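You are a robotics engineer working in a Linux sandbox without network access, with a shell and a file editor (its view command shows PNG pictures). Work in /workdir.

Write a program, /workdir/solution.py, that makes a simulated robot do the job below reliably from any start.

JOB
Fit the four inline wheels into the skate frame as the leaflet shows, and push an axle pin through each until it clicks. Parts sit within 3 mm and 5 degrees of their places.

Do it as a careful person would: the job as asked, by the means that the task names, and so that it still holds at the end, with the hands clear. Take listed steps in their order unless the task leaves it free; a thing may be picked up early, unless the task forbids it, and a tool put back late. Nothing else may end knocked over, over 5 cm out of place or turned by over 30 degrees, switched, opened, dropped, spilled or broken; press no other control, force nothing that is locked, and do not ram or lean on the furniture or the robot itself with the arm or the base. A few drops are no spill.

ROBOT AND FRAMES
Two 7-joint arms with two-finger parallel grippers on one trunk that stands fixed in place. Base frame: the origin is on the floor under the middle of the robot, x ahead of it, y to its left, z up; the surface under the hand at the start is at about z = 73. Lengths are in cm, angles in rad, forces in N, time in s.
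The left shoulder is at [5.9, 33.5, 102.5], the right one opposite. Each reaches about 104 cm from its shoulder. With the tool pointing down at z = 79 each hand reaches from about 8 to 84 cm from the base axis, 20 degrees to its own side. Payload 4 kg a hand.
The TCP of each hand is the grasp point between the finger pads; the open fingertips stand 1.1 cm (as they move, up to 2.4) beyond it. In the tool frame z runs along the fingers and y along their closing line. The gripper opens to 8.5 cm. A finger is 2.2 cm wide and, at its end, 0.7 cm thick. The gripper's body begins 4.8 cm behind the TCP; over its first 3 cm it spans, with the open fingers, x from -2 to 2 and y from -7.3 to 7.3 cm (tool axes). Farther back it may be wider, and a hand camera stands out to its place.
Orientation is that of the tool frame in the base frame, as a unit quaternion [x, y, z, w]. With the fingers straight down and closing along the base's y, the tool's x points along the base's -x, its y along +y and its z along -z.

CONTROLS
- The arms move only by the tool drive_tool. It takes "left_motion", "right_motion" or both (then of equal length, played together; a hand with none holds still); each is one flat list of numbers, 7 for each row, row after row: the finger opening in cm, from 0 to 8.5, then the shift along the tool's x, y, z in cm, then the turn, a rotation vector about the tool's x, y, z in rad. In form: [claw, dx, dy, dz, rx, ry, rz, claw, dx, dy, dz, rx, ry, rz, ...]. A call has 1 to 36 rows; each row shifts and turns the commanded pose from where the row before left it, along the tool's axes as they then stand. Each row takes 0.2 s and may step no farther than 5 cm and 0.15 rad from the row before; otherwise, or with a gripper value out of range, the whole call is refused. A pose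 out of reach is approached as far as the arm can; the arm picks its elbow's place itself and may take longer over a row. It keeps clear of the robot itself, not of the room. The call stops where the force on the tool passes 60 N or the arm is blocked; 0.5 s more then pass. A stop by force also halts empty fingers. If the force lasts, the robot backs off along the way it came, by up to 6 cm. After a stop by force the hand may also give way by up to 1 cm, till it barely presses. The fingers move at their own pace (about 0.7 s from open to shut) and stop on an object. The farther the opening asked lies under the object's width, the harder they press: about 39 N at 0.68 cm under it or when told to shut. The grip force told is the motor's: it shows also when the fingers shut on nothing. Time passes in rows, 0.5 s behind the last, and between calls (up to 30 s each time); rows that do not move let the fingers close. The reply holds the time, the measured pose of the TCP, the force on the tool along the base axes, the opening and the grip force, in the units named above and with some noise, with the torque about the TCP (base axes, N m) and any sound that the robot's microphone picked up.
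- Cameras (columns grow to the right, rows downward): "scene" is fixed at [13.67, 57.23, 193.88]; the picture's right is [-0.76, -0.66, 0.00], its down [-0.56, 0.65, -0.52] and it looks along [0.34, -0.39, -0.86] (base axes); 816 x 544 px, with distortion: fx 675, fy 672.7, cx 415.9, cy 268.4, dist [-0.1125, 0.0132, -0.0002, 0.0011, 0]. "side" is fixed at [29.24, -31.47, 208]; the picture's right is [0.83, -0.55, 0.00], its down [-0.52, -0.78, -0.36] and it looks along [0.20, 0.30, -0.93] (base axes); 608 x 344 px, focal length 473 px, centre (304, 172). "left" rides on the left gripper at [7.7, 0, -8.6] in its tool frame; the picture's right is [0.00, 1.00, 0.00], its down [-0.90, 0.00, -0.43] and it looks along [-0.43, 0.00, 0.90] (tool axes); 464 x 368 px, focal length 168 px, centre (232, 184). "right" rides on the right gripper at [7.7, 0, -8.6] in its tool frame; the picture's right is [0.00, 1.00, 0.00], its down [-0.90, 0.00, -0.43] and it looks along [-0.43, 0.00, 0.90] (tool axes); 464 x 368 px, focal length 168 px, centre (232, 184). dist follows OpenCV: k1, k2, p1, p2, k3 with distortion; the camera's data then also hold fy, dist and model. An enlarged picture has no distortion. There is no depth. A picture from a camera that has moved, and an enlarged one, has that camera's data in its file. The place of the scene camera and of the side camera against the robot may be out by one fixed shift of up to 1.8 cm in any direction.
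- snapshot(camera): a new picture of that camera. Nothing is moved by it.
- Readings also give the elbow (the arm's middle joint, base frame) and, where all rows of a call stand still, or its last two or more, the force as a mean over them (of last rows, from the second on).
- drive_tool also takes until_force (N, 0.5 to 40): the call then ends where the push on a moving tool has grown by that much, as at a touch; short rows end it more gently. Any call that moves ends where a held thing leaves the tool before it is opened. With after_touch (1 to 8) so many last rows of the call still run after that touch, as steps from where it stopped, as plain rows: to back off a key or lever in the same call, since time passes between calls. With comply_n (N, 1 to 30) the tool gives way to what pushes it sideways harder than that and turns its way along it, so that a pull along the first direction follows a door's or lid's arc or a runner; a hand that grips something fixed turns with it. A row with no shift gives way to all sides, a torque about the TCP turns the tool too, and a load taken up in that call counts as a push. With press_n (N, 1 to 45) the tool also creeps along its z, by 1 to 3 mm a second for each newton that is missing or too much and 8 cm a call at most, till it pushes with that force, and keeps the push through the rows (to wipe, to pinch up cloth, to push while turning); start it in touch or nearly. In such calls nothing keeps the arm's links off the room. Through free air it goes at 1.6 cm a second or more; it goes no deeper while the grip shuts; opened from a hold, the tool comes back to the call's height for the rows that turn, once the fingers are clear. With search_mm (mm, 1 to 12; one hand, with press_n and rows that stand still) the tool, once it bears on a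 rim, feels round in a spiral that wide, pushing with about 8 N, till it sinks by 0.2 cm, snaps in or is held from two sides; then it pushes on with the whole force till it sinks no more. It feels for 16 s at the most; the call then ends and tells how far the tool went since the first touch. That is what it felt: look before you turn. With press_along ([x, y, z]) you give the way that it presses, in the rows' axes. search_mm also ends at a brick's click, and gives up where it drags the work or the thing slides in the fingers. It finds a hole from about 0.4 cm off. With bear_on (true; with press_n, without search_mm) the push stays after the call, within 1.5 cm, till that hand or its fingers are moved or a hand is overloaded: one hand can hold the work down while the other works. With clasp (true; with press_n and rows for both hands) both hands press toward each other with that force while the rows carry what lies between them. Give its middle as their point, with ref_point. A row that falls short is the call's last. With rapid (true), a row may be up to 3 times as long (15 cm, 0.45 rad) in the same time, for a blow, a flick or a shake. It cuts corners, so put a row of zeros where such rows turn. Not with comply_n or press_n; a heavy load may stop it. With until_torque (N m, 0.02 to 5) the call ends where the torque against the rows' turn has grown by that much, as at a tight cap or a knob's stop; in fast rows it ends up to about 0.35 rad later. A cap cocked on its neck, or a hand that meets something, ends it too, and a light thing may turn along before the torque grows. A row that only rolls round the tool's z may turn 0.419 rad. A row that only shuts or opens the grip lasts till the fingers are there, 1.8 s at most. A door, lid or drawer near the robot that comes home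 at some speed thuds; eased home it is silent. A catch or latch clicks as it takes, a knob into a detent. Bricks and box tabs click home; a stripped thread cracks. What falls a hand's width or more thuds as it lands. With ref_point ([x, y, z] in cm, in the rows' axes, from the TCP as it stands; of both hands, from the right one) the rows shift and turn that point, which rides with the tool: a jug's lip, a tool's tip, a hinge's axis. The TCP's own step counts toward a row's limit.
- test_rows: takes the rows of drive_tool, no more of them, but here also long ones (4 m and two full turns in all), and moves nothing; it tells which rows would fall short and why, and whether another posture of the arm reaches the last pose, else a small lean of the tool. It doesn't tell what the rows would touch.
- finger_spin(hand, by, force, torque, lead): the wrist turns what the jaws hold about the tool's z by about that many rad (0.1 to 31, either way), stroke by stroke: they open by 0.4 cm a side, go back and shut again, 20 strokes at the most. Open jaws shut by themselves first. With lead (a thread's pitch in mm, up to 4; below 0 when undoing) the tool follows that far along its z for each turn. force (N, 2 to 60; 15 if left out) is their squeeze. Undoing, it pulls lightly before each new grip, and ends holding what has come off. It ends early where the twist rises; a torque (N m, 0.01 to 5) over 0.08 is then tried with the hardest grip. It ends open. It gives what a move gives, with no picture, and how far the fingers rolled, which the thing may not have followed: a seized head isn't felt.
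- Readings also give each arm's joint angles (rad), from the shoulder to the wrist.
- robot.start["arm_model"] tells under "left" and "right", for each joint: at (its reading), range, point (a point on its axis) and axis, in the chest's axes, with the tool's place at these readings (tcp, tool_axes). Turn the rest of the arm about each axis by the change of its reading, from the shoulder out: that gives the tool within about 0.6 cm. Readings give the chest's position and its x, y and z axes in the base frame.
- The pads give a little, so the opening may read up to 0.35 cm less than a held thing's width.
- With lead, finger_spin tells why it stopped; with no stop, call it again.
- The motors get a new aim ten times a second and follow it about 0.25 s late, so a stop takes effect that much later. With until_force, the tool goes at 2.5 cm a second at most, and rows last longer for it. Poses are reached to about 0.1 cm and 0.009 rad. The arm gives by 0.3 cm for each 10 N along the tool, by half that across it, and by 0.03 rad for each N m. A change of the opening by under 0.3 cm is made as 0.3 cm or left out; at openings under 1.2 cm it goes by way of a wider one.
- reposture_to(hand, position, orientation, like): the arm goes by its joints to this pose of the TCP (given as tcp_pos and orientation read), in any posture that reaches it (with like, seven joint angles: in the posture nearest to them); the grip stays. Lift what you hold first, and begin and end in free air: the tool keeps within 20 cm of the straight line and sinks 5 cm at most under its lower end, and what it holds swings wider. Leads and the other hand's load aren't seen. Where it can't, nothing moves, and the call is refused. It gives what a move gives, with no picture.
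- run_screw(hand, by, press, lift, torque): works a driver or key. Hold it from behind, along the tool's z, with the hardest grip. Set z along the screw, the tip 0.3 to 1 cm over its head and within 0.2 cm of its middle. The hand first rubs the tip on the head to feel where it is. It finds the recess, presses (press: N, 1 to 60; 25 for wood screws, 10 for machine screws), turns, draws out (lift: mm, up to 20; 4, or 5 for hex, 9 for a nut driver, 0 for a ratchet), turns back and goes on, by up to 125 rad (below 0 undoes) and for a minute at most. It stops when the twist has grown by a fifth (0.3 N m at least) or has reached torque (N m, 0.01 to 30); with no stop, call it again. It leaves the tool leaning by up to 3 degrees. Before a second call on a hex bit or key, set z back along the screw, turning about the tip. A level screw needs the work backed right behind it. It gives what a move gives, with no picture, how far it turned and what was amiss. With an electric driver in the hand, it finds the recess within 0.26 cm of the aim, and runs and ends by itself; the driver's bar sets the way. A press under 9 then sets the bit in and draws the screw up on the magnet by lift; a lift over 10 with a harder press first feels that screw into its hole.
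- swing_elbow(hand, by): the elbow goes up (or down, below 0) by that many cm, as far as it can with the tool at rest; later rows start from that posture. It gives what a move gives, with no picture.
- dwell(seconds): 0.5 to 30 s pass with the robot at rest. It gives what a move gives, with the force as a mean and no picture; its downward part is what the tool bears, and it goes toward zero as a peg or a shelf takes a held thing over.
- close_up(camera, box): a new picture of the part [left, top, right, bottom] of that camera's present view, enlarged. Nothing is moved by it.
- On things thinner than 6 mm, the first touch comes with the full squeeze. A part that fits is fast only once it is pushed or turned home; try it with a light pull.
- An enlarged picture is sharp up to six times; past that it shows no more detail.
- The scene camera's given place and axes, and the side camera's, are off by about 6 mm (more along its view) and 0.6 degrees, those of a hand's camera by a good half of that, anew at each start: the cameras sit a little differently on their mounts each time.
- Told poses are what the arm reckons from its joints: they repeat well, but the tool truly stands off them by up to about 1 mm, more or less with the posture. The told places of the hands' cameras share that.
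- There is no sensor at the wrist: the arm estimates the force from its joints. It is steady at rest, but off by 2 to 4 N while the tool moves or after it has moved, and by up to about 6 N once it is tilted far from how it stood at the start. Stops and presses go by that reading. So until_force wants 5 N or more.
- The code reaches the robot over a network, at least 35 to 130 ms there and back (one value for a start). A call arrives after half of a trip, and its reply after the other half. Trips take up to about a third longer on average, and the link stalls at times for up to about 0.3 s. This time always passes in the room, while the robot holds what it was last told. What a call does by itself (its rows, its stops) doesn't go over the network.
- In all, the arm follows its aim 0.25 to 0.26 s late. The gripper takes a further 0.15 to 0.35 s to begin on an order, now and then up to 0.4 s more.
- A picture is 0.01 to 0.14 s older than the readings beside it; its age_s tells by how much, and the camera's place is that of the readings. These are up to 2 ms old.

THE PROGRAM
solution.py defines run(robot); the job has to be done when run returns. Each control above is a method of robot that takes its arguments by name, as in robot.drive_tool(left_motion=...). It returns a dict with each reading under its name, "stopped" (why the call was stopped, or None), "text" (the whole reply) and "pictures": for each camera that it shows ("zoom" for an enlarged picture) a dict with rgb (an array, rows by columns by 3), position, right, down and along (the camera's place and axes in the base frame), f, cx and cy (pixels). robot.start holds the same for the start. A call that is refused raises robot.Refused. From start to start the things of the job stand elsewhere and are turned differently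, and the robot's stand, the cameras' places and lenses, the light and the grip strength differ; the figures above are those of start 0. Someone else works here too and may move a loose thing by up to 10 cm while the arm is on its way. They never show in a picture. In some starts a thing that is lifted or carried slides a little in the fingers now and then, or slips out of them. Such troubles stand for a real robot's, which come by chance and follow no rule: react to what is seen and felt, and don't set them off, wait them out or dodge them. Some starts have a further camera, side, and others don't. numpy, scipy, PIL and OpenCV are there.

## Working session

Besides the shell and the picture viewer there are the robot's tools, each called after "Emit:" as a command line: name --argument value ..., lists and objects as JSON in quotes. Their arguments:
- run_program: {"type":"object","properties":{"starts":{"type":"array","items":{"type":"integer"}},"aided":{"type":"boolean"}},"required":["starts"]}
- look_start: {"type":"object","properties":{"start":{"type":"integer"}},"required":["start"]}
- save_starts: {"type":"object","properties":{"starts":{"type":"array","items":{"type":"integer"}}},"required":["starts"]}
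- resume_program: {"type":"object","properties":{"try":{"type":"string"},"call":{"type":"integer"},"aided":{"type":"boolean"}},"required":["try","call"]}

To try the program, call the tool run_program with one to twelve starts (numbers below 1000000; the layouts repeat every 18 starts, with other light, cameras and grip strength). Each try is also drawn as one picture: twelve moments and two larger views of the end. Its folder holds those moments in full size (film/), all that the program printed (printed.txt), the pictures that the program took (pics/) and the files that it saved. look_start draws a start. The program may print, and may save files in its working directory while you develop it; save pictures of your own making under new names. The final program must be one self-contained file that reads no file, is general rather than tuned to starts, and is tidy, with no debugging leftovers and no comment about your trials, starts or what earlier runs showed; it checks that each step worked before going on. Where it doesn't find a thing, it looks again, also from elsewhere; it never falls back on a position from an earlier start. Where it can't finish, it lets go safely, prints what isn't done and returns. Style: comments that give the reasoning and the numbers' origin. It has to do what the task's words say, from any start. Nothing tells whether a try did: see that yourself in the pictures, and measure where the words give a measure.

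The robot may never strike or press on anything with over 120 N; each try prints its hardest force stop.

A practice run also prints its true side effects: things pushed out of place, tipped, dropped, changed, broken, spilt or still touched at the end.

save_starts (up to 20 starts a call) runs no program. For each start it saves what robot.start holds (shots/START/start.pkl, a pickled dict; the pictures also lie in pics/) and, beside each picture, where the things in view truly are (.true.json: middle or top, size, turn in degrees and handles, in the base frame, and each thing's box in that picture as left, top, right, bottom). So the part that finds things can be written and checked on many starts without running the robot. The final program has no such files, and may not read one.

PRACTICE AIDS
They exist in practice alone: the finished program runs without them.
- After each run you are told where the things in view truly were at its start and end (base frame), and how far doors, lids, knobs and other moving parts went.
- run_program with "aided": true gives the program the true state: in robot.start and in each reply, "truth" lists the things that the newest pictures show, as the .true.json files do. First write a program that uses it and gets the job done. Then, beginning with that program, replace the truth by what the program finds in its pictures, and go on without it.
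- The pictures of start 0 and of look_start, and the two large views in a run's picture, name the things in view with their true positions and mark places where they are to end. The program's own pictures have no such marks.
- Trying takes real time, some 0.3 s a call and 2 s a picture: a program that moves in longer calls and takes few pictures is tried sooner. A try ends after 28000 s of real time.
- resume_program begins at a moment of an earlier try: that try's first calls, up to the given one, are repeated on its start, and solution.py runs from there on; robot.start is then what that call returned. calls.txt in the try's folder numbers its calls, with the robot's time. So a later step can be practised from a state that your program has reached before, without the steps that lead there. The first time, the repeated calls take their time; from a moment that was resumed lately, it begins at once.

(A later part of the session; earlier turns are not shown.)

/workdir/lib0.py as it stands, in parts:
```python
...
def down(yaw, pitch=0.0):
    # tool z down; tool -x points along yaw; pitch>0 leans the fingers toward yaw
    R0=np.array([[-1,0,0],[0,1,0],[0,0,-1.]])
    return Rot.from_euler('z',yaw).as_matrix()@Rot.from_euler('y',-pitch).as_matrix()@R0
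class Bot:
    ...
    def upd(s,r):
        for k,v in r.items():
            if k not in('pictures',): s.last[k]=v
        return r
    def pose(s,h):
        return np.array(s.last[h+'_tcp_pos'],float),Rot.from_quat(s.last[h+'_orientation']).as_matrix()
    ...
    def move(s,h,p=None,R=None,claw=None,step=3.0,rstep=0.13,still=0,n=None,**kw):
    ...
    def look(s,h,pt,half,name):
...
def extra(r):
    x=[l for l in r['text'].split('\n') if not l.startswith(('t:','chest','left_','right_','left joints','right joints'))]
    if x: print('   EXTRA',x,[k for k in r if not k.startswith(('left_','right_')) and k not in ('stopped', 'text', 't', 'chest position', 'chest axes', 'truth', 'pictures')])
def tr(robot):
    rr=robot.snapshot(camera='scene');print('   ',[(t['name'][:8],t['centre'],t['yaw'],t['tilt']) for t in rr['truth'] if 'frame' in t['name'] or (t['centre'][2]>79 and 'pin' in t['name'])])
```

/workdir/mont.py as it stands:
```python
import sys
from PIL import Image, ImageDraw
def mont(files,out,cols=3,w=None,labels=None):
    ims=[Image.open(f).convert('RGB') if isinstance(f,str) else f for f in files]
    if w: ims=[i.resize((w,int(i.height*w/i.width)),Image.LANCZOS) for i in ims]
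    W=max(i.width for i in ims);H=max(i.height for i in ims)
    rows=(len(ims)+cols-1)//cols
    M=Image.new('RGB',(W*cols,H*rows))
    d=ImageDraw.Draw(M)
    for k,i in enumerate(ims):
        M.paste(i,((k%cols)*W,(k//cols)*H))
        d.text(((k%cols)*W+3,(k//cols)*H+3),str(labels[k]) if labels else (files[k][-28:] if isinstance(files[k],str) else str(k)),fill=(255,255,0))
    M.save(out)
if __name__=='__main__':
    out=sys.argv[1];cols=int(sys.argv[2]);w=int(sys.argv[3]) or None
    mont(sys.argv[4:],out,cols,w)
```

```bash
cd /workdir; D=$(ls -d runs/*|tail -1); cat $D/printed.txt | grep -v '^[a-e][01]' | cut -c1-260; cd $D;  python3 ../../mont.py ../../v/a.png 4 464 a1.png b1.png c1.png d1.png e1.png a0.png c0.png e0.png
```

```text
right t 127.1 to [60.5   5.93 90.62] err [-0.02  0.05 -0.08] rot [-0.0044 -0.0041  0.0045] F [0.1, 0.1, 0.2] open 6.99 0.0 stop None []
right t 127.9 to [60.5   5.93 90.62] err [0.06 0.01 0.08] rot [ 0.0015  0.0042 -0.004 ] F [1.2, 0.3, 0.0] open 6.99 0.1 stop None []
right t 129.1 to [60.03 -1.76 90.62] err [ 0.   -0.01  0.03] rot [ 0.0042 -0.0015  0.0045] F [1.4, 1.1, -0.4] open 7.05 0.0 stop None []
right t 130.6 to [60.5   5.93 90.62] err [-0.04 -0.03 -0.1 ] rot [-0.0072 -0.004  -0.0026] F [1.2, -1.5, 0.5] open 6.99 0.0 stop None []
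right t 132.9 to [60.5   5.93 81.82] err [-0.02  0.   -0.01] rot [-0.0013  0.0043 -0.004 ] F [1.3, -1.0, 1.2] open 7.05 0.1 stop None []
right t 133.7 to [60.5   5.93 81.82] err [-0.03 -0.01  0.02] rot [ 0.0056 -0.003   0.0045] F [1.5, -0.3, -0.3] open 7.05 0.1 stop None []
right t 135.1 to [60.47  5.92 81.84] err [0.   0.01 0.  ] rot [0. 0. 0.] F [1.5, -0.4, -0.2] open 5.64 0.1 stop None []
    [('skate fr', [61.5, 9.7, 77.4], 87.0, 0), ('axle pin', [60.3, -1.5, 80.6], -93.0, 90), ('axle pin', [60.7, 6.0, 80.6], -93.0, 90)]
right t 136.4 to [60.47  5.93 81.84] err [-0.01  0.    0.  ] rot [0. 0. 0.] F [1.4, -0.2, -0.2] open 5.32 0.1 stop None []
    [('skate fr', [61.5, 9.7, 77.4], 87.0, 0), ('axle pin', [60.3, -1.5, 80.6], -93.0, 90), ('axle pin', [60.7, 6.0, 80.6], -93.0, 90)]
right t 137.8 to [60.46  5.93 81.84] err [0. 0. 0.] rot [0. 0. 0.] F [1.5, -0.3, -0.2] open 5.04 0.1 stop None []
    [('skate fr', [61.5, 9.7, 77.4], 87.0, 0), ('axle pin', [60.3, -1.5, 80.6], -93.0, 90), ('axle pin', [60.7, 6.0, 80.6], -93.0, 90)]
right t 139.2 to [60.46  5.93 81.84] err [ 0.07 -0.02  0.02] rot [-0.0001 -0.0028 -0.    ] F [3.3, -0.9, -0.4] open 4.77 1.5 stop None []
    [('skate fr', [61.5, 9.7, 77.4], 87.0, 0), ('axle pin', [60.3, -1.5, 80.6], -93.0, 90), ('axle pin', [60.6, 6.0, 80.6], -93.0, 90)]
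right t 140.6 to [60.53  5.91 81.86] err [0.12 0.03 0.03] rot [-0.0013  0.0043  0.    ] F [4.1, -0.3, -0.5] open 4.67 17.3 stop None []
    [('skate fr', [61.5, 9.7, 77.4], 87.0, 0), ('axle pin', [60.3, -1.5, 80.6], -93.0, 90), ('axle pin', [60.7, 6.0, 80.6], -93.0, 90)]
right t 141.9 to [60.65  5.94 81.89] err [ 0.   -0.01 -0.01] rot [-0.0002 -0.0057  0.0014] F [4.2, 0.4, 0.8] open 4.67 30.1 stop None []
    [('skate fr', [61.5, 9.7, 77.4], 87.0, 0), ('axle pin', [60.3, -1.5, 80.6], -93.0, 90), ('axle pin', [60.7, 6.0, 80.6], -93.0, 90)]
right t 142.8 to [60.65  5.93 81.88] err [0. 0. 0.] rot [0. 0. 0.] F [4.2, 0.5, 0.7] open 4.67 30.5 stop None []
    [('skate fr', [61.5, 9.7, 77.4], 87.0, 0), ('axle pin', [60.3, -1.5, 80.6], -93.0, 90), ('axle pin', [60.7, 6.0, 80.6], -93.0, 90)]
right t 144.4 to [60.65  5.93 81.88] err [-0.15  0.02 -0.11] rot [-0.004   0.0072 -0.0014] F [1.4, -1.2, -0.2] open 7.09 0.1 stop None []
right t 145.9 to [60.5   5.93 90.62] err [-0.01  0.03  0.02] rot [ 0.0014 -0.0015  0.0045] F [1.1, 0.6, -0.5] open 7.09 0.0 stop None []
right t 147.1 to [60.03 -1.76 90.62] err [-0.12 -0.14 -0.02] rot [ 0.0055 -0.0058 -0.004 ] F [1.4, -0.1, 0.0] open 7.09 0.1 stop None []
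right t 148.1 to [60.04 -1.66 90.62] err [0.06 0.04 0.05] rot [-0.0042  0.0015 -0.004 ] F [0.5, 0.1, 0.0] open 7.09 0.1 stop None []
right t 148.8 to [60.04 -1.66 90.62] err [0.06 0.02 0.01] rot [-0.0042  0.0015  0.0045] F [-0.4, -0.1, -0.1] open 7.09 0.1 stop None []
right t 150.0 to [59.57 -9.35 90.62] err [-0.02  0.02 -0.08] rot [0.0099 0.0011 0.0045] F [0.7, 0.7, 0.5] open 7.09 0.0 stop None []
right t 151.4 to [60.04 -1.66 90.62] err [ 0.02  0.01 -0.05] rot [-0.0056  0.003   0.0002] F [0.2, -1.7, -0.4] open 7.09 0.0 stop None []
right t 153.8 to [60.04 -1.66 81.82] err [ 0.01 -0.05  0.02] rot [ 0.0027 -0.0029  0.0002] F [1.1, 0.6, 1.0] open 7.09 0.1 stop None []
right t 154.5 to [60.04 -1.66 81.82] err [-0.01 -0.04  0.05] rot [-0.0027  0.0029  0.0002] F [0.6, 0.1, 0.8] open 7.09 0.0 stop None []
right t 155.9 to [60.03 -1.7  81.87] err [0.06 0.09 0.  ] rot [0. 0. 0.] F [1.3, -0.1, 0.5] open 5.57 0.0 stop None []
    [('skate fr', [61.5, 9.7, 77.4], 87.0, 0), ('axle pin', [60.3, -1.5, 80.6], -93.0, 90), ('axle pin', [60.7, 6.0, 80.6], -93.0, 90)]
right t 157.3 to [60.09 -1.61 81.87] err [0.   0.01 0.  ] rot [0. 0. 0.] F [1.2, 0.0, 0.5] open 5.28 0.0 stop None []
    [('skate fr', [61.5, 9.7, 77.4], 87.0, 0), ('axle pin', [60.3, -1.5, 80.6], -93.0, 90), ('axle pin', [60.7, 6.0, 80.6], -93.0, 90)]
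right t 158.7 to [60.09 -1.6  81.87] err [0.   0.   0.01] rot [0. 0. 0.] F [1.2, -0.1, 0.6] open 5.0 0.8 stop None []
    [('skate fr', [61.5, 9.7, 77.4], 87.0, 0), ('axle pin', [60.3, -1.5, 80.6], -93.0, 90), ('axle pin', [60.7, 6.0, 80.6], -93.0, 90)]
right t 160.0 to [60.09 -1.6  81.88] err [ 0.09 -0.02  0.01] rot [-0.0001 -0.0028  0.    ] F [2.9, 0.2, 0.6] open 4.71 0.7 stop None []
    [('skate fr', [61.5, 9.7, 77.4], 87.0, 0), ('axle pin', [60.2, -1.5, 80.6], -93.0, 90), ('axle pin', [60.7, 6.0, 80.6], -93.0, 90)]
right t 161.4 to [60.18 -1.62 81.89] err [0.05 0.   0.01] rot [ 0.004  -0.0072 -0.0042] F [5.4, 1.3, -0.2] open 4.67 17.4 stop None []
    [('skate fr', [61.5, 9.7, 77.4], 87.0, 0), ('axle pin', [60.3, -1.5, 80.6], -93.0, 90), ('axle pin', [60.7, 6.0, 80.6], -93.0, 90)]
right t 162.8 to [60.23 -1.62 81.9 ] err [0.01 0.03 0.01] rot [-0.0056  0.003  -0.    ] F [4.5, 0.1, 1.0] open 4.67 30.2 stop None []
    [('skate fr', [61.5, 9.7, 77.4], 87.0, 0), ('axle pin', [60.3, -1.5, 80.6], -93.0, 90), ('axle pin', [60.7, 6.0, 80.6], -93.0, 90)]
right t 163.6 to [60.24 -1.59 81.91] err [0. 0. 0.] rot [0. 0. 0.] F [4.4, 0.1, 1.0] open 4.67 30.2 stop None []
    [('skate fr', [61.5, 9.7, 77.4], 87.0, 0), ('axle pin', [60.3, -1.5, 80.6], -93.0, 90), ('axle pin', [60.7, 6.0, 80.6], -93.0, 90)]
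right t 165.3 to [60.24 -1.59 81.91] err [-0.21 -0.06 -0.1 ] rot [0.0058 0.0055 0.    ] F [1.7, 0.2, 0.9] open 7.09 0.0 stop None []
right t 166.6 to [60.04 -1.66 90.62] err [-0.04  0.07  0.06] rot [ 0.0043  0.0013 -0.004 ] F [0.7, -0.2, -0.9] open 7.09 0.1 stop None []
right t 167.8 to [59.57 -9.35 90.62] err [ 0.08 -0.    0.1 ] rot [-0.0015 -0.0042  0.0045] F [1.0, 0.5, 0.2] open 7.09 0.0 stop None []
```

View /workdir/v/a.png

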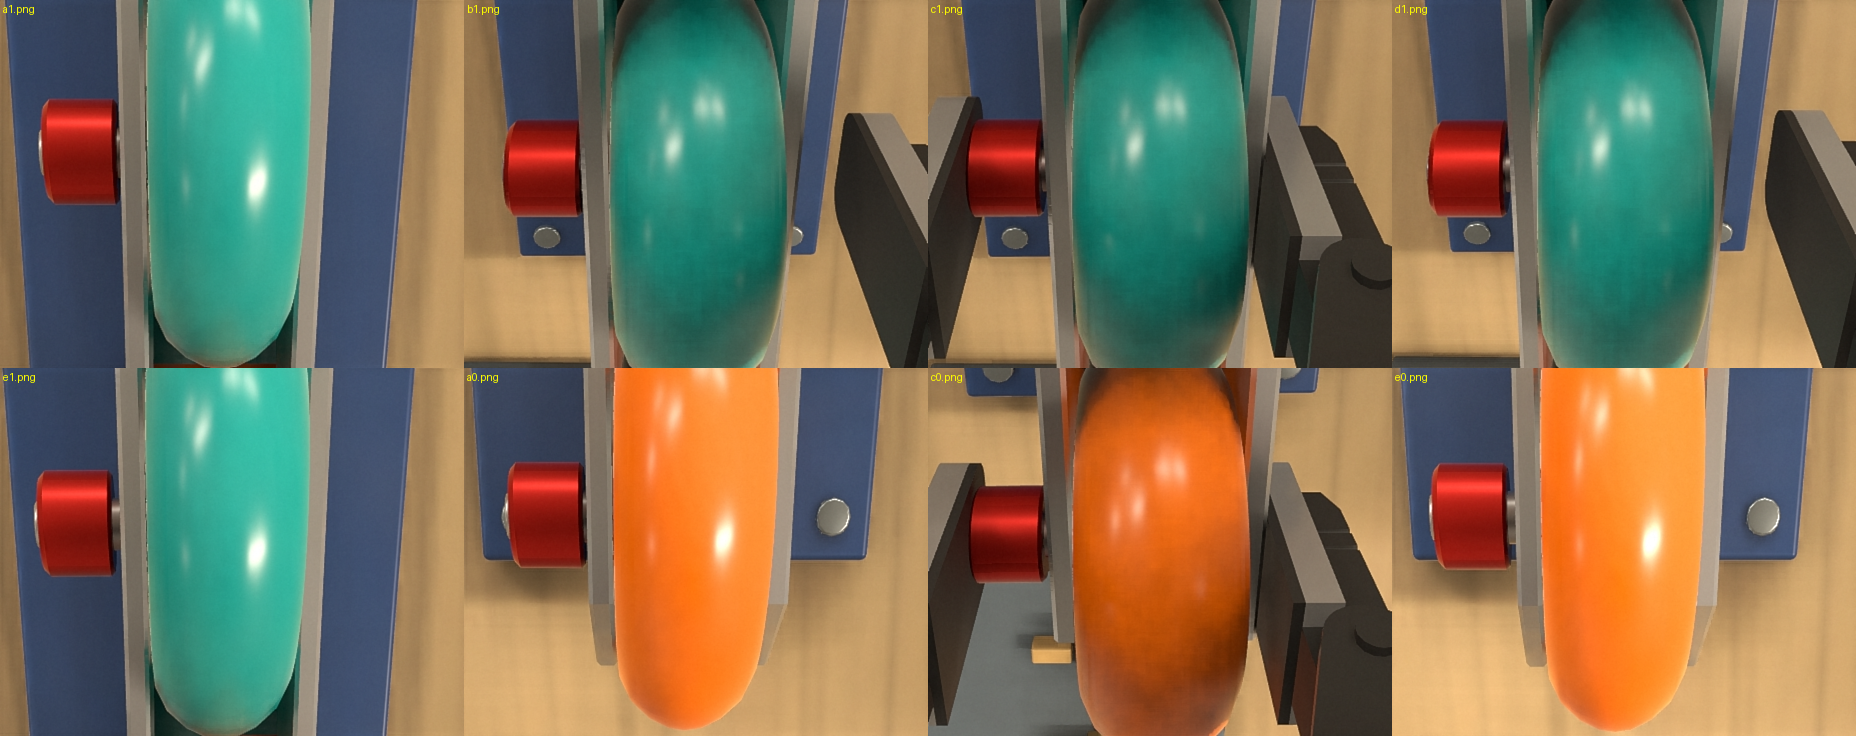

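```bash
cd /workdir; cat lib0.py > solution.py; cat >> solution.py <<'E'
def run(robot):
    b=Bot(robot); b.claw['right']=3.4
    r=robot.dwell(seconds=.5); b.upd(r)
    c=np.array([61.53,9.67,80.62]);yaw=np.radians(86.5)
    a=np.array([np.cos(yaw),np.sin(yaw),0]);n=np.array([-a[1],a[0],0])
    if n[0]<0: n=-n
    ny=np.arctan2(n[1],n[0])
    for k in (1,):
        h=c+a*7.6*(k-1.5)+a*1.4
        b.move('right',h+[0,0,10]-n*.65,down(ny-np.pi/2),claw=7)
        b.move('right',h+[0,0,1.2]-n*.65,down(ny-np.pi/2),step=1)
        b.move('right',h+[0,0,1.2]-n*.65,down(ny-np.pi/2),step=1)
        for cl in (5.0,4.7,4.4,4.0,0):
            r=b.move('right',claw=cl);extra(r);tr(robot)
        b.look('right',h,4,f'c{k}')
        b.move('right',claw=7)
        b.move('right',h+[0,0,10]-n*.8,down(ny-np.pi/2),claw=7)
        b.move('right',h+[0,0,10]-n*.8-a*9,down(ny-np.pi/2),claw=7)
        b.look('right',h,4,f'e{k}')
    p=np.array([58.7,-20.3,75.3]);py=np.radians(-4)
    d=np.array([np.cos(py),np.sin(py),0])
    g=p-d*(1.05+1.1+.3)+[0,0,1.4]
    b.move('right',g+[0,0,12],down(py),claw=3.4)
    b.move('right',g,down(py),step=1)
    b.move('right',claw=0)
    b.move('right',g+[0,0,14],down(py),step=2)
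    b.move('right',[62,-10,92],down(py-1.5),step=2)
    n=-n;ny=ny-np.pi
    h=c+a*7.57*(2-1.5)-1.6*n+[0,0,1.4]
    b.move('right',h-n*(4.8+2)+[0,0,10],down(ny))
    b.move('right',h-n*(4.8+2),down(ny))
    b.move('right',h-n*(4.8+.3),down(ny),step=.5)
    b.look('right',h-[0,0,1.4]-n*2,4,f'pe')
    r=b.move('right',h-n*2.2,down(ny),step=.2,until_force=12);extra(r);tr(robot)
    for i in range(14):
        r=b.upd(robot.drive_tool(right_motion=[0,-.15,0,0,0,0,0, 0,0,0,0,0,0,0]))
        print(r['right_tcp_pos'],r['right_contact_force'],r['right_opening'],r['stopped']);extra(r);tr(robot)
        if r['right_contact_force'][0]>14: break
    b.look('right',h-[0,0,1.4]-n*1,4,f'pf')
E
```

```text
(no output)
```

Emit:
resume_program --try "runs/004_start9" --call 108 --aided true

```text
start 9: the program ran to its end; ended at 184 s after 60 calls; force stops 0; side effects: sk wheel1 is still touched; sk wheel2 is still touched; sk pin2 is still touched; picture: runs/007_start9/film.png
truly, at the start (base frame, cm): skate frame middle [61.5, 9.7, 77.4], turned 87.0 degrees; orange inline wheel middle [60.5, 42.3, 77.4], turned -97.0 degrees; teal inline wheel middle [51.0, 43.4, 77.4], turned -97.0 degrees; teal inline wheel middle [59.3, 32.0, 77.4], turned -97.0 degrees; orange inline wheel middle [49.8, 33.1, 77.4], turned -97.0 degrees; axle pin middle [59.4, -10.7, 75.3], turned -94.0 degrees; axle pin middle [59.1, -15.5, 75.3], turned -94.0 degrees; axle pin middle [58.7, -20.3, 75.3], turned -94.0 degrees; axle pin middle [58.4, -25.0, 75.3], turned -94.0 degrees; axle pin board middle [57.7, -17.8, 74.2], turned -94.0 degrees; skate wheel board middle [55.2, 37.7, 74.1], turned -97.0 degrees
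truly, at the end (base frame, cm): skate frame middle [61.5, 9.7, 77.4], turned 87.0 degrees; orange inline wheel middle [60.9, -1.6, 80.6], turned -94.0 degrees; teal inline wheel middle [61.3, 5.9, 80.6], turned -93.0 degrees; teal inline wheel middle [61.7, 13.4, 80.6], turned -93.0 degrees; orange inline wheel middle [62.2, 20.9, 80.6], turned -93.0 degrees; axle pin middle [60.3, -1.5, 80.6], turned -93.0 degrees; axle pin middle [60.8, 5.9, 80.6], turned -94.0 degrees; axle pin middle [60.8, 9.1, 83.3], turned 98.0 degrees; axle pin middle [58.4, -25.1, 75.3], turned -94.0 degrees; skate leaflet middle [91.9, 8.0, 86.3], turned -104.0 degrees; skate wheel board middle [55.1, 37.7, 74.1], turned -97.0 degrees; axle pin board middle [57.7, -17.8, 74.2], turned -94.0 degrees
0, 90), ('axle pin', [62.1, 9.5, 83.3], 99.0, 90)]
[64.47, 9.8, 84.63] [2.3, -0.7, -0.3] 1.6 None
    [('skate fr', [61.5, 9.7, 77.4], 87.0, 0), ('axle pin', [60.3, -1.5, 80.6], -93.0, 90), ('axle pin', [60.8, 6.0, 80.6], -94.0, 90), ('axle pin', [62.0, 9.4, 83.2], 99.0, 90)]
[64.3, 9.71, 84.67] [1.6, -0.6, -1.0] 1.6 None
    [('skate fr', [61.5, 9.7, 77.4], 87.0, 0), ('axle pin', [60.3, -1.5, 80.6], -93.0, 90), ('axle pin', [60.8, 6.0, 80.6], -94.0, 90), ('axle pin', [61.8, 9.3, 83.2], 99.0, 90)]
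[64.14, 9.72, 84.65] [2.1, -1.2, -0.3] 1.6 None
    [('skate fr', [61.5, 9.7, 77.4], 87.0, 0), ('axle pin', [60.3, -1.5, 80.6], -93.0, 90), ('axle pin', [60.8, 6.0, 80.6], -94.0, 90), ('axle pin', [61.7, 9.4, 83.2], 98.0, 90)]
[64.04, 9.74, 84.67] [1.7, -0.7, -0.3] 1.6 None
    [('skate fr', [61.5, 9.7, 77.4], 87.0, 0), ('axle pin', [60.3, -1.5, 80.6], -93.0, 90), ('axle pin', [60.8, 6.0, 80.6], -94.0, 90), ('axle pin', [61.6, 9.4, 83.2], 98.0, 90)]
[63.89, 9.75, 84.69] [0.7, -0.7, -0.7] 1.6 None
    [('skate fr', [61.5, 9.7, 77.4], 87.0, 0), ('axle pin', [60.3, -1.5, 80.6], -93.0, 90), ('axle pin', [60.8, 6.0, 80.6], -94.0, 90), ('axle pin', [61.4, 9.4, 83.2], 98.0, 90)]
[63.76, 9.74, 84.68] [0.2, -1.8, 0.4] 1.6 None
    [('skate fr', [61.5, 9.7, 77.4], 87.0, 0), ('axle pin', [60.3, -1.5, 80.6], -93.0, 90), ('axle pin', [60.8, 6.0, 80.6], -94.0, 90), ('axle pin', [61.3, 9.4, 83.3], 98.0, 90)]
[63.58, 9.64, 84.64] [2.1, -0.8, -0.7] 1.6 None
    [('skate fr', [61.5, 9.7, 77.4], 87.0, 0), ('axle pin', [60.3, -1.5, 80.6], -93.0, 90), ('axle pin', [60.8, 6.0, 80.6], -94.0, 90), ('axle pin', [61.1, 9.3, 83.2], 98.0, 90)]
[63.51, 9.57, 84.65] [3.2, -1.3, -0.1] 1.6 None
    [('skate fr', [61.5, 9.7, 77.4], 87.0, 0), ('axle pin', [60.3, -1.5, 80.6], -93.0, 90), ('axle pin', [60.8, 6.0, 80.6], -94.0, 90), ('axle pin', [61.1, 9.2, 83.2], 98.0, 90)]
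[63.35, 9.51, 84.68] [3.2, -2.3, 1.1] 1.6 None
    [('skate fr', [61.5, 9.7, 77.4], 87.0, 0), ('axle pin', [60.3, -1.5, 80.6], -93.0, 90), ('axle pin', [60.8, 6.0, 80.6], -94.0, 90), ('axle pin', [60.9, 9.1, 83.3], 98.0, 90)]
[63.27, 9.48, 84.75] [5.2, -1.7, 1.2] 1.6 None
    [('skate fr', [61.5, 9.7, 77.4], 87.0, 0), ('axle pin', [60.3, -1.5, 80.6], -93.0, 90), ('axle pin', [60.8, 5.9, 80.6], -94.0, 90), ('axle pin', [60.8, 9.1, 83.3], 98.0, 89)]
pf 4.89 times; it has an f, cx and cy of its own [np.float64(141.67547371776482), np.float64(147.51717443407696), np.float64(236.50695527234353), np.float64(222.43404486219416)] 822.7
```

```bash
cd /workdir; D=$(ls -d runs/*|tail -1); cat $D/printed.txt | grep -v '^[a-ep][01ef]' | cut -c1-260; cd $D;  python3 ../../mont.py ../../v/a.png 4 464 c1.png e1.png pe.png pf.png
```

```text
right t 126.5 to [60.73  7.31 90.62] err [-0.01  0.01  0.09] rot [-0.0014  0.0015  0.0017] F [0.4, 0.1, 0.2] open 7.05 0.0 stop None []
right t 128.9 to [60.73  7.31 81.82] err [ 0.02 -0.05  0.04] rot [ 0.0027 -0.0029  0.0031] F [1.4, 0.1, -0.1] open 7.05 0.2 stop None []
right t 129.7 to [60.73  7.31 81.82] err [ 0.04 -0.04 -0.14] rot [-0.0041  0.0044 -0.0054] F [0.8, -0.1, -0.4] open 7.05 0.2 stop None []
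right t 130.9 to [60.77  7.27 81.68] err [-0.01  0.    0.1 ] rot [0. 0. 0.] F [0.7, -0.5, -0.6] open 5.04 0.0 stop None []
    [('skate fr', [61.5, 9.7, 77.4], 87.0, 0), ('axle pin', [60.3, -1.5, 80.6], -93.0, 90), ('axle pin', [60.7, 6.0, 80.6], -93.0, 90)]
right t 132.2 to [60.76  7.27 81.78] err [-0.01  0.    0.  ] rot [0. 0. 0.] F [0.7, -0.4, -0.5] open 4.71 0.1 stop None []
    [('skate fr', [61.5, 9.7, 77.4], 87.0, 0), ('axle pin', [60.3, -1.5, 80.6], -93.0, 90), ('axle pin', [60.7, 6.0, 80.6], -93.0, 90)]
right t 133.6 to [60.75  7.27 81.78] err [0.04 0.04 0.02] rot [ 0.0028 -0.0029  0.0099] F [2.5, 0.3, 0.0] open 4.48 1.9 stop None []
    [('skate fr', [61.5, 9.7, 77.4], 87.0, 0), ('axle pin', [60.3, -1.5, 80.6], -93.0, 90), ('axle pin', [60.8, 6.0, 80.6], -94.0, 90)]
right t 135.4 to [60.79  7.31 81.8 ] err [0.02 0.01 0.  ] rot [-0.0001 -0.0028 -0.0043] F [1.1, -0.4, 2.6] open 4.48 17.4 stop None []
    [('skate fr', [61.5, 9.7, 77.4], 87.0, 0), ('axle pin', [60.3, -1.5, 80.6], -93.0, 90), ('axle pin', [60.8, 6.0, 80.6], -94.0, 90)]
right t 136.8 to [60.81  7.32 81.8 ] err [0.01 0.02 0.  ] rot [-0.0014  0.0015 -0.    ] F [1.6, 0.0, 2.1] open 4.45 30.1 stop None []
    [('skate fr', [61.5, 9.7, 77.4], 87.0, 0), ('axle pin', [60.3, -1.5, 80.6], -93.0, 90), ('axle pin', [60.8, 6.0, 80.6], -94.0, 90)]
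right t 138.4 to [60.82  7.34 81.8 ] err [-0.05 -0.03 -0.04] rot [0. 0. 0.] F [0.9, -0.4, 0.3] open 6.99 0.1 stop None []
right t 139.6 to [60.58  7.32 90.62] err [-0.08  0.02 -0.02] rot [-0.0028  0.0001  0.0017] F [1.1, -0.4, -0.1] open 6.99 0.1 stop None []
right t 141.0 to [60.04 -1.66 90.62] err [ 0.02  0.1  -0.02] rot [-0.0001 -0.0028  0.0017] F [2.6, 0.3, -0.1] open 6.99 0.0 stop None []
right t 144.3 to [ 56.26 -20.13  88.7 ] err [-0.06  0.02  0.01] rot [-0.0001 -0.004   0.0038] F [1.5, -0.4, 0.3] open 3.4 0.0 stop None []
right t 147.5 to [ 56.26 -20.13  76.7 ] err [-0.06 -0.03 -0.02] rot [ 0.0021  0.0039 -0.0042] F [1.1, -0.6, 0.8] open 3.4 0.1 stop None []
right t 148.9 to [ 56.2  -20.16  76.68] err [0.   0.   0.02] rot [0. 0. 0.] F [1.0, -0.7, 1.0] open 1.6 30.3 stop None []
right t 151.1 to [ 56.26 -20.13  90.7 ] err [-0.02  0.03  0.04] rot [ 0.0021  0.0039 -0.0042] F [-0.2, -0.3, -1.1] open 1.6 30.8 stop None []
right t 154.1 to [ 62. -10.  92.] err [ 0.    0.   -0.14] rot [ 0.0042 -0.0042  0.0047] F [-0.1, -1.1, -0.5] open 1.6 30.3 stop None []
right t 156.4 to [70.15 12.94 92.02] err [-3.48 -9.61 -0.12] rot [-0.0083 -0.0059  0.6831] F [1.5, -0.8, 0.1] open 1.6 30.5 stop None []
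right t 157.6 to [70.15 12.94 82.02] err [-3.33 -8.96  9.01] rot [-0.0044 -0.0121  0.6267] F [0.8, -0.4, -0.4] open 1.6 30.9 stop None []
right t 159.3 to [68.45 13.04 82.02] err [-1.64 -8.15  7.86] rot [-5.000e-04 -1.620e-02  5.539e-01] F [0.3, -0.7, 0.1] open 1.6 30.9 stop None []
right t 168.9 to [65.55 13.22 82.02] err [-0.47 -3.45  2.54] rot [ 0.0034 -0.0201  0.2011] F [1.0, -0.9, 0.2] open 1.6 30.5 stop None []
    [('skate fr', [61.5, 9.7, 77.4], 87.0, 0), ('axle pin', [60.3, -1.5, 80.6], -93.0, 90), ('axle pin', [60.8, 6.0, 80.6], -94.0, 90), ('axle pin', [62.6, 9.4, 83.1], 99.0, 89)]
[64.97, 9.85, 84.57] [0.5, -1.2, -0.5] 1.6 None
    [('skate fr', [61.5, 9.7, 77.4], 87.0, 0), ('axle pin', [60.3, -1.5, 80.6], -93.0, 90), ('axle pin', [60.8, 6.0, 80.6], -94.0, 90), ('axle pin', [62.6, 9.5, 83.2], 99.0, 89)]
[64.87, 9.86, 84.72] [1.0, -1.1, -0.6] 1.6 None
    [('skate fr', [61.5, 9.7, 77.4], 87.0, 0), ('axle pin', [60.3, -1.5, 80.6], -93.0, 90), ('axle pin', [60.8, 6.0, 80.6], -94.0, 90), ('axle pin', [62.4, 9.5, 83.3], 99.0, 89)]
[64.73, 9.83, 84.65] [1.8, -0.3, -0.1] 1.6 None
    [('skate fr', [61.5, 9.7, 77.4], 87.0, 0), ('axle pin', [60.3, -1.5, 80.6], -93.0, 90), ('axle pin', [60.8, 6.0, 80.6], -94.0, 90), ('axle pin', [62.3, 9.5, 83.3], 99.0, 90)]
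[64.6, 9.85, 84.71] [1.5, 0.1, -0.4] 1.6 None
    [('skate fr', [61.5, 9.7, 77.4], 87.0, 0), ('axle pin', [60.3, -1.5, 80.6], -93.0, 90), ('axle pin', [60.8, 6.0, 80.6], -94.0, 90), ('axle pin', [62.1, 9.5, 83.3], 99.0, 90)]
[64.47, 9.8, 84.63] [2.3, -0.7, -0.3] 1.6 None
    [('skate fr', [61.5, 9.7, 77.4], 87.0, 0), ('axle pin', [60.3, -1.5, 80.6], -93.0, 90), ('axle pin', [60.8, 6.0, 80.6], -94.0, 90), ('axle pin', [62.0, 9.4, 83.2], 99.0, 90)]
[64.3, 9.71, 84.67] [1.6, -0.6, -1.0] 1.6 None
    [('skate fr', [61.5, 9.7, 77.4], 87.0, 0), ('axle pin', [60.3, -1.5, 80.6], -93.0, 90), ('axle pin', [60.8, 6.0, 80.6], -94.0, 90), ('axle pin', [61.8, 9.3, 83.2], 99.0, 90)]
[64.14, 9.72, 84.65] [2.1, -1.2, -0.3] 1.6 None
    [('skate fr', [61.5, 9.7, 77.4], 87.0, 0), ('axle pin', [60.3, -1.5, 80.6], -93.0, 90), ('axle pin', [60.8, 6.0, 80.6], -94.0, 90), ('axle pin', [61.7, 9.4, 83.2], 98.0, 90)]
[64.04, 9.74, 84.67] [1.7, -0.7, -0.3] 1.6 None
    [('skate fr', [61.5, 9.7, 77.4], 87.0, 0), ('axle pin', [60.3, -1.5, 80.6], -93.0, 90), ('axle pin', [60.8, 6.0, 80.6], -94.0, 90), ('axle pin', [61.6, 9.4, 83.2], 98.0, 90)]
[63.89, 9.75, 84.69] [0.7, -0.7, -0.7] 1.6 None
    [('skate fr', [61.5, 9.7, 77.4], 87.0, 0), ('axle pin', [60.3, -1.5, 80.6], -93.0, 90), ('axle pin', [60.8, 6.0, 80.6], -94.0, 90), ('axle pin', [61.4, 9.4, 83.2], 98.0, 90)]
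[63.76, 9.74, 84.68] [0.2, -1.8, 0.4] 1.6 None
    [('skate fr', [61.5, 9.7, 77.4], 87.0, 0), ('axle pin', [60.3, -1.5, 80.6], -93.0, 90), ('axle pin', [60.8, 6.0, 80.6], -94.0, 90), ('axle pin', [61.3, 9.4, 83.3], 98.0, 90)]
[63.58, 9.64, 84.64] [2.1, -0.8, -0.7] 1.6 None
    [('skate fr', [61.5, 9.7, 77.4], 87.0, 0), ('axle pin', [60.3, -1.5, 80.6], -93.0, 90), ('axle pin', [60.8, 6.0, 80.6], -94.0, 90), ('axle pin', [61.1, 9.3, 83.2], 98.0, 90)]
[63.51, 9.57, 84.65] [3.2, -1.3, -0.1] 1.6 None
    [('skate fr', [61.5, 9.7, 77.4], 87.0, 0), ('axle pin', [60.3, -1.5, 80.6], -93.0, 90), ('axle pin', [60.8, 6.0, 80.6], -94.0, 90), ('axle pin', [61.1, 9.2, 83.2], 98.0, 90)]
[63.35, 9.51, 84.68] [3.2, -2.3, 1.1] 1.6 None
    [('skate fr', [61.5, 9.7, 77.4], 87.0, 0), ('axle pin', [60.3, -1.5, 80.6], -93.0, 90), ('axle pin', [60.8, 6.0, 80.6], -94.0, 90), ('axle pin', [60.9, 9.1, 83.3], 98.0, 90)]
[63.27, 9.48, 84.75] [5.2, -1.7, 1.2] 1.6 None
    [('skate fr', [61.5, 9.7, 77.4], 87.0, 0), ('axle pin', [60.3, -1.5, 80.6], -93.0, 90), ('axle pin', [60.8, 5.9, 80.6], -94.0, 90), ('axle pin', [60.8, 9.1, 83.3], 98.0, 89)]
```

View /workdir/v/a.png

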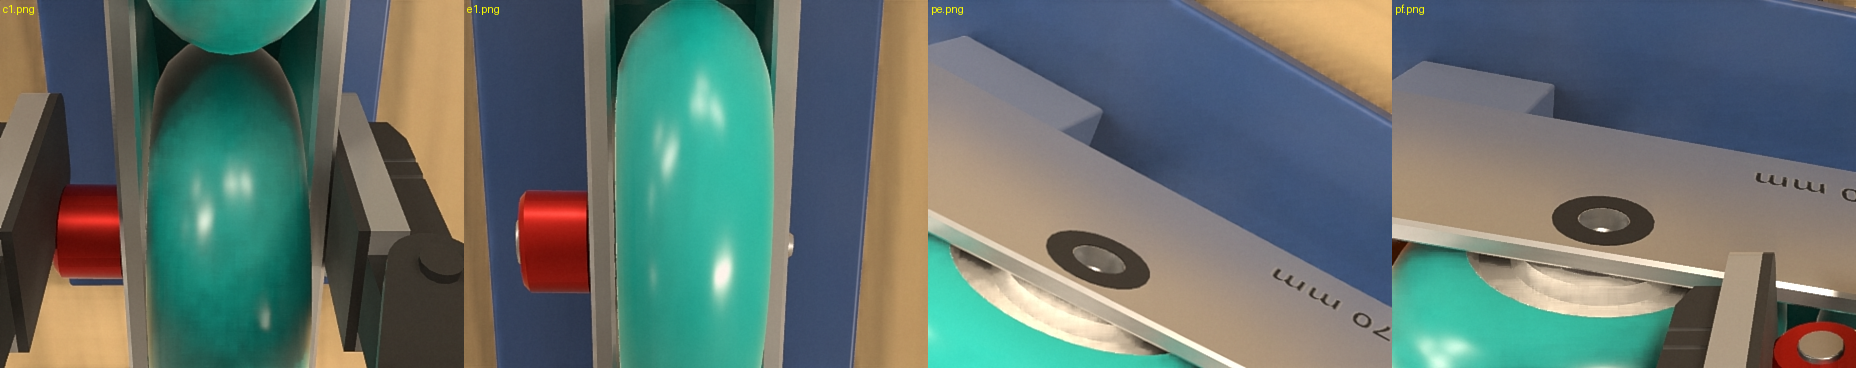

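```bash
cd /workdir; cat lib0.py > solution.py; cat >> solution.py <<'E'
def run(robot):
    b=Bot(robot); b.claw['right']=3.4;b.claw['left']=4
    r=robot.dwell(seconds=.5); b.upd(r)
    c=np.array([61.53,9.67,80.62]);yaw=np.radians(86.5)
    a=np.array([np.cos(yaw),np.sin(yaw),0]);n=np.array([-a[1],a[0],0])
    if n[0]<0: n=-n
    ny=np.arctan2(n[1],n[0])
    p=np.array([58.7,-20.3,75.3]);py=np.radians(-4)
    d=np.array([np.cos(py),np.sin(py),0])
    g=p-d*(1.05+1.1+.3)+[0,0,1.4]
    b.move('right',g+[0,0,12],down(py),claw=3.4)
    b.move('right',g,down(py),step=1)
    b.move('right',claw=0)
    b.move('right',g+[0,0,14],down(py),step=2)
    b.move('right',[62,-10,92],down(py-1.5),step=2)
    n=-n;ny=ny-np.pi
    h=c+a*7.57*(2-1.5)-1.6*n+[0,0,1.4]
    rows=b.rows('right',h-n*(4.8+2)+[0,0,10],down(ny),0)
    r=robot.test_rows(right_motion=[float(x) for row in rows for x in row]);print(r)
    b.move('left',[35,55,100],down(0.6))
    r=robot.test_rows(right_motion=[float(x) for row in rows for x in row]);print(r)
    b.move('right',h-n*(4.8+2)+[0,0,10],down(ny))
    b.move('right',h-n*(4.8+2),down(ny))
    b.move('right',h-n*(4.8+.3),down(ny),step=.5)
    if np.linalg.norm(b.pose('right')[0]-h+n*5.1)>1: return
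    b.look('right',h-[0,0,1.4]-n*2,4,f'pe')
    r=b.move('right',h-n*2.2,down(ny),step=.2,until_force=12);extra(r);tr(robot)
    for i in range(14):
        r=b.upd(robot.drive_tool(right_motion=[0,-.15,0,0,0,0,0, 0,0,0,0,0,0,0]))
        print(r['right_tcp_pos'],r['right_contact_force'],r['right_opening'],r['stopped']);extra(r)
        if r['right_contact_force'][0]>14: break
    tr(robot)
    b.look('right',h-[0,0,1.4]-n*1,4,f'pf')
E
```

```text
(no output)
```

Emit:
resume_program --try "runs/004_start9" --call 108 --aided true

```text
start 9: the program ran to its end; ended at 143 s after 12 calls; force stops 0; side effects: sk pin2 is still touched; picture: runs/008_start9/film.png
truly, at the start (base frame, cm): skate frame middle [61.5, 9.7, 77.4], turned 87.0 degrees; orange inline wheel middle [60.5, 42.3, 77.4], turned -97.0 degrees; teal inline wheel middle [51.0, 43.4, 77.4], turned -97.0 degrees; teal inline wheel middle [59.3, 32.0, 77.4], turned -97.0 degrees; orange inline wheel middle [49.8, 33.1, 77.4], turned -97.0 degrees; axle pin middle [59.4, -10.7, 75.3], turned -94.0 degrees; axle pin middle [59.1, -15.5, 75.3], turned -94.0 degrees; axle pin middle [58.7, -20.3, 75.3], turned -94.0 degrees; axle pin middle [58.4, -25.0, 75.3], turned -94.0 degrees; axle pin board middle [57.7, -17.8, 74.2], turned -94.0 degrees; skate wheel board middle [55.2, 37.7, 74.1], turned -97.0 degrees
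truly, at the end (base frame, cm): skate frame middle [61.5, 9.7, 77.4], turned 87.0 degrees; orange inline wheel middle [60.9, -1.6, 80.6], turned -94.0 degrees; teal inline wheel middle [61.4, 5.9, 80.6], turned -93.0 degrees; teal inline wheel middle [61.8, 13.4, 80.6], turned -93.0 degrees; orange inline wheel middle [62.2, 20.9, 80.6], turned -93.0 degrees; axle pin middle [60.3, -1.5, 80.6], turned -93.0 degrees; axle pin middle [60.7, 6.0, 80.6], turned -93.0 degrees; axle pin middle [64.7, 3.8, 88.6], turned 118.0 degrees; axle pin middle [58.4, -25.1, 75.3], turned -95.0 degrees; skate leaflet middle [91.9, 8.0, 86.3], turned -104.0 degrees; axle pin board middle [57.7, -17.9, 74.2], turned -94.0 degrees; skate wheel board middle [55.1, 37.7, 74.1], turned -97.0 degrees
.8 cm and 0.052 rad; no clear posture reaches the last pose from here; it does with the tool turned by [0.349, -0.384, 0.0] rad about the base axes)', 'right hand would fall short': 'row 8, 9, 10, 11, 12, 13 (row 8: joint 4 at its end (1 is at the shoulder); short by 0.8 cm and 0.052 rad; no clear posture reaches the last pose from here; it does with the tool turned by [0.349, -0.384, 0.0] rad about the base axes)', 'truth': [{'name': 'skate frame', 'centre': [61.5, 9.7, 77.4], 'size': [27.6, 9.0, 8.8], 'yaw': 87.0, 'tilt': 0, 'foot_top_z': [73.0, 81.7]}, {'name': 'orange inline wheel', 'centre': [60.9, -1.6, 80.6], 'size': [7.0, 7.0, 2.4], 'yaw': -94.0, 'tilt': 90, 'foot_top_z': [76.8, 84.4]}, {'name': 'teal inline wheel', 'centre': [61.4, 5.9, 80.6], 'size': [7.0, 7.0, 2.4], 'yaw': -93.0, 'tilt': 90, 'foot_top_z': [77.0, 84.1]}, {'name': 'teal inline wheel', 'centre': [61.8, 13.4, 80.6], 'size': [7.0, 7.0, 2.4], 'yaw': -93.0, 'tilt': 90, 'foot_top_z': [77.1, 84.1]}, {'name': 'orange inline wheel',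 'centre': [62.2, 20.9, 80.6], 'size': [7.0, 7.0, 2.4], 'yaw': -93.0, 'tilt': 90, 'foot_top_z': [77.1, 84.1]}, {'name': 'axle pin', 'centre': [60.3, -1.5, 80.6], 'size': [1.6, 1.6, 4.7], 'yaw': -93.0, 'tilt': 90, 'foot_top_z': [79.5, 81.7]}, {'name': 'axle pin', 'centre': [60.7, 6.0, 80.6], 'size': [1.6, 1.6, 4.7], 'yaw': -93.0, 'tilt': 90, 'foot_top_z': [79.8, 81.4]}, {'name': 'axle pin', 'centre': [62.0, -12.5, 90.6], 'size': [1.6, 1.6, 4.7], 'yaw': -180.0, 'tilt': 91, 'foot_top_z': [89.8, 91.4]}, {'name': 'axle pin', 'centre': [58.4, -25.1, 75.3], 'size': [1.6, 1.6, 4.7], 'yaw': -95.0, 'tilt': 90, 'foot_top_z': [74.5, 76.1]}, {'name': 'axle pin board', 'centre': [57.7, -17.9, 74.2], 'size': [20.0, 10.0, 2.4], 'yaw': -94.0, 'tilt': 0, 'foot_top_z': [73.0, 75.4]}, {'name': 'skate leaflet', 'centre': [91.9, 8.0, 86.3], 'size': [42.0, 19.3, 26.5], 'yaw': -104.0, 'tilt': 0, 'foot_top_z': [73.0, 99.5]}, {'name': 'skate wheel board', 'centre': [55.1, 37.7, 74.1], 'size': [20.0, 18.0, 2.2], 'yaw': -97.0, 'tilt': 0, 'foot_top_z': [73.0, 75.2]}], 'pictures': {}}
right t 140.3 to [70.15 12.94 92.02] err [-3.4  -9.61 -0.05] rot [-0.0022 -0.006   0.6723] F [1.4, 0.2, -0.1] open 1.56 30.6 stop None []
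right t 141.5 to [70.15 12.94 82.02] err [-3.28 -8.93  9.01] rot [ 0.0017 -0.0122  0.616 ] F [0.4, 0.0, 0.2] open 1.56 30.5 stop None []
right t 143.5 to [68.45 13.04 82.02] err [-1.6  -8.09  7.93] rot [-0.0026 -0.0202  0.5501] F [0.9, -1.2, -0.1] open 1.56 30.8 stop None []
```

```bash
cd /workdir; D=$(ls -d runs/*|tail -1); cat $D/printed.txt | grep -v '^[a-ep][01ef]' | cut -c1-700; cd $D;  python3 ../../mont.py ../../v/a.png 4 464 pe.png pf.png
```

```text
right t 125.7 to [ 56.26 -20.13  88.7 ] err [ 0.03 -0.02  0.06] rot [-0.0003 -0.008   0.0018] F [0.9, 0.9, -1.3] open 3.44 0.0 stop None []
right t 128.9 to [ 56.26 -20.13  76.7 ] err [-0.04 -0.06 -0.04] rot [-0.0037  0.0081  0.0018] F [1.2, 0.6, 0.5] open 3.44 0.2 stop None []
right t 130.1 to [ 56.22 -20.19  76.66] err [ 0.    0.01 -0.01] rot [0. 0. 0.] F [1.5, 1.0, 0.1] open 1.56 30.1 stop None []
right t 132.3 to [ 56.26 -20.13  90.7 ] err [-0.07 -0.    0.08] rot [ 0.0019 -0.0021 -0.0002] F [2.1, -1.0, -0.6] open 1.56 30.8 stop None []
right t 135.4 to [ 62. -10.  92.] err [0.02 0.06 0.01] rot [ 0.0057 -0.0028  0.0018] F [0.7, -1.1, -0.2] open 1.56 30.5 stop None []
{'stopped': None, 'text': 'right hand would fall short: row 8, 9, 10, 11, 12, 13 (row 8: joint 4 at its end (1 is at the shoulder); short by 0.8 cm and 0.052 rad; no clear posture reaches the last pose from here; it does with the tool turned by [0.349, -0.384, 0.0] rad about the base axes)', 'right hand would fall short': 'row 8, 9, 10, 11, 12, 13 (row 8: joint 4 at its end (1 is at the shoulder); short by 0.8 cm and 0.052 rad; no clear posture reaches the last pose from here; it does with the tool turned by [0.349, -0.384, 0.0] rad about the base axes)', 'truth': [{'name': 'skate frame', 'centre': [61.5, 9.7, 77.4], 'size': [27.6, 9.0, 8.8], 'yaw':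 87.0, 'tilt': 0, 'foot_top_z': [73.0, 81.7
left t 137.6 to [ 35.  55. 100.] err [0.09 0.09 0.06] rot [-0.0032 -0.0031 -0.0014] F [0.8, 1.7, 0.4] open 4.05 0.0 stop None []
{'stopped': None, 'text': 'right hand would fall short: row 8, 9, 10, 11, 12, 13 (row 8: joint 4 at its end (1 is at the shoulder); short by 0.8 cm and 0.052 rad; no clear posture reaches the last pose from here; it does with the tool turned by [0.349, -0.384, 0.0] rad about the base axes)', 'right hand would fall short': 'row 8, 9, 10, 11, 12, 13 (row 8: joint 4 at its end (1 is at the shoulder); short by 0.8 cm and 0.052 rad; no clear posture reaches the last pose from here; it does with the tool turned by [0.349, -0.384, 0.0] rad about the base axes)', 'truth': [{'name': 'skate frame', 'centre': [61.5, 9.7, 77.4], 'size': [27.6, 9.0, 8.8], 'yaw': 87.0, 'tilt': 0, 'foot_top_z': [73.0, 81.7
right t 140.3 to [70.15 12.94 92.02] err [-3.4  -9.61 -0.05] rot [-0.0022 -0.006   0.6723] F [1.4, 0.2, -0.1] open 1.56 30.6 stop None []
right t 141.5 to [70.15 12.94 82.02] err [-3.28 -8.93  9.01] rot [ 0.0017 -0.0122  0.616 ] F [0.4, 0.0, 0.2] open 1.56 30.5 stop None []
right t 143.5 to [68.45 13.04 82.02] err [-1.6  -8.09  7.93] rot [-0.0026 -0.0202  0.5501] F [0.9, -1.2, -0.1] open 1.56 30.8 stop None []Traceback (most recent call last):
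  File "/workdir/runs/008_start9/../../mont.py", line 16, in <module>
    mont(sys.argv[4:],out,cols,w)
    ~~~~^^^^^^^^^^^^^^^^^^^^^^^^^
  File "/workdir/runs/008_start9/../../mont.py", line 4, in mont
    ims=[Image.open(f).convert('RGB') if isinstance(f,str) else f for f in files]
         ~~~~~~~~~~^^^
    fp = builtins.open(filename, "rb")
FileNotFoundError: [Errno 2] No such file or directory: 'pe.png'
```

```bash
cd /workdir; grep -E ' 7[0-9]\.[0-9] s' runs/004_start9/calls.txt; cat lib0.py > solution.py; cat >> solution.py <<'E'
def run(robot):
    b=Bot(robot); b.claw['right']=3.4;b.claw['left']=4
    r=robot.dwell(seconds=.5); b.upd(r)
    c=np.array([61.53,9.67,80.62]);yaw=np.radians(86.5)
    a=np.array([np.cos(yaw),np.sin(yaw),0]);n=np.array([-a[1],a[0],0])
    if n[0]<0: n=-n
    ny=np.arctan2(n[1],n[0])
    p=np.array([58.7,-20.3,75.3]);py=np.radians(-4)
    d=np.array([np.cos(py),np.sin(py),0])
    g=p-d*(1.05+1.1+.3)+[0,0,1.4]
    b.move('right',g+[0,0,12],down(py),claw=3.4)
    b.move('right',g,down(py),step=1)
    b.move('right',claw=0)
    b.move('right',g+[0,0,14],down(py),step=2)
    b.move('right',[62,-10,92],down(py-1.5),step=2)
    n=-n;ny=ny-np.pi
    h=c+a*7.5*(0-1.5)-1.6*n+[0,0,1.4]
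    b.move('right',h-n*(4.8+2)+[0,0,10],down(ny))
    b.move('right',h-n*(4.8+2),down(ny))
    b.move('right',h-n*(4.8+.3),down(ny),step=.5)
    if np.linalg.norm(b.pose('right')[0]-h+n*5.1)>1: return
    b.look('right',h-[0,0,1.4]-n*2,4,f'pe')
    r=b.move('right',h-n*2.2,down(ny),step=.2,until_force=12);extra(r);tr(robot)
    for i in range(14):
        r=b.upd(robot.drive_tool(right_motion=[0,-.15,0,0,0,0,0, 0,0,0,0,0,0,0]))
        print(r['right_tcp_pos'],r['right_contact_force'],r['right_opening'],r['stopped']);extra(r)
        if r['right_contact_force'][0]>14: break
    tr(robot)
    b.look('right',h-[0,0,1.4]-n*1,4,f'pf')
E
```

```text
49 71.2 s drive_tool
50 74.1 s drive_tool
51 77.1 s drive_tool
52 77.1 s close_up
53 79.0 s drive_tool
54 79.1 s close_up
```

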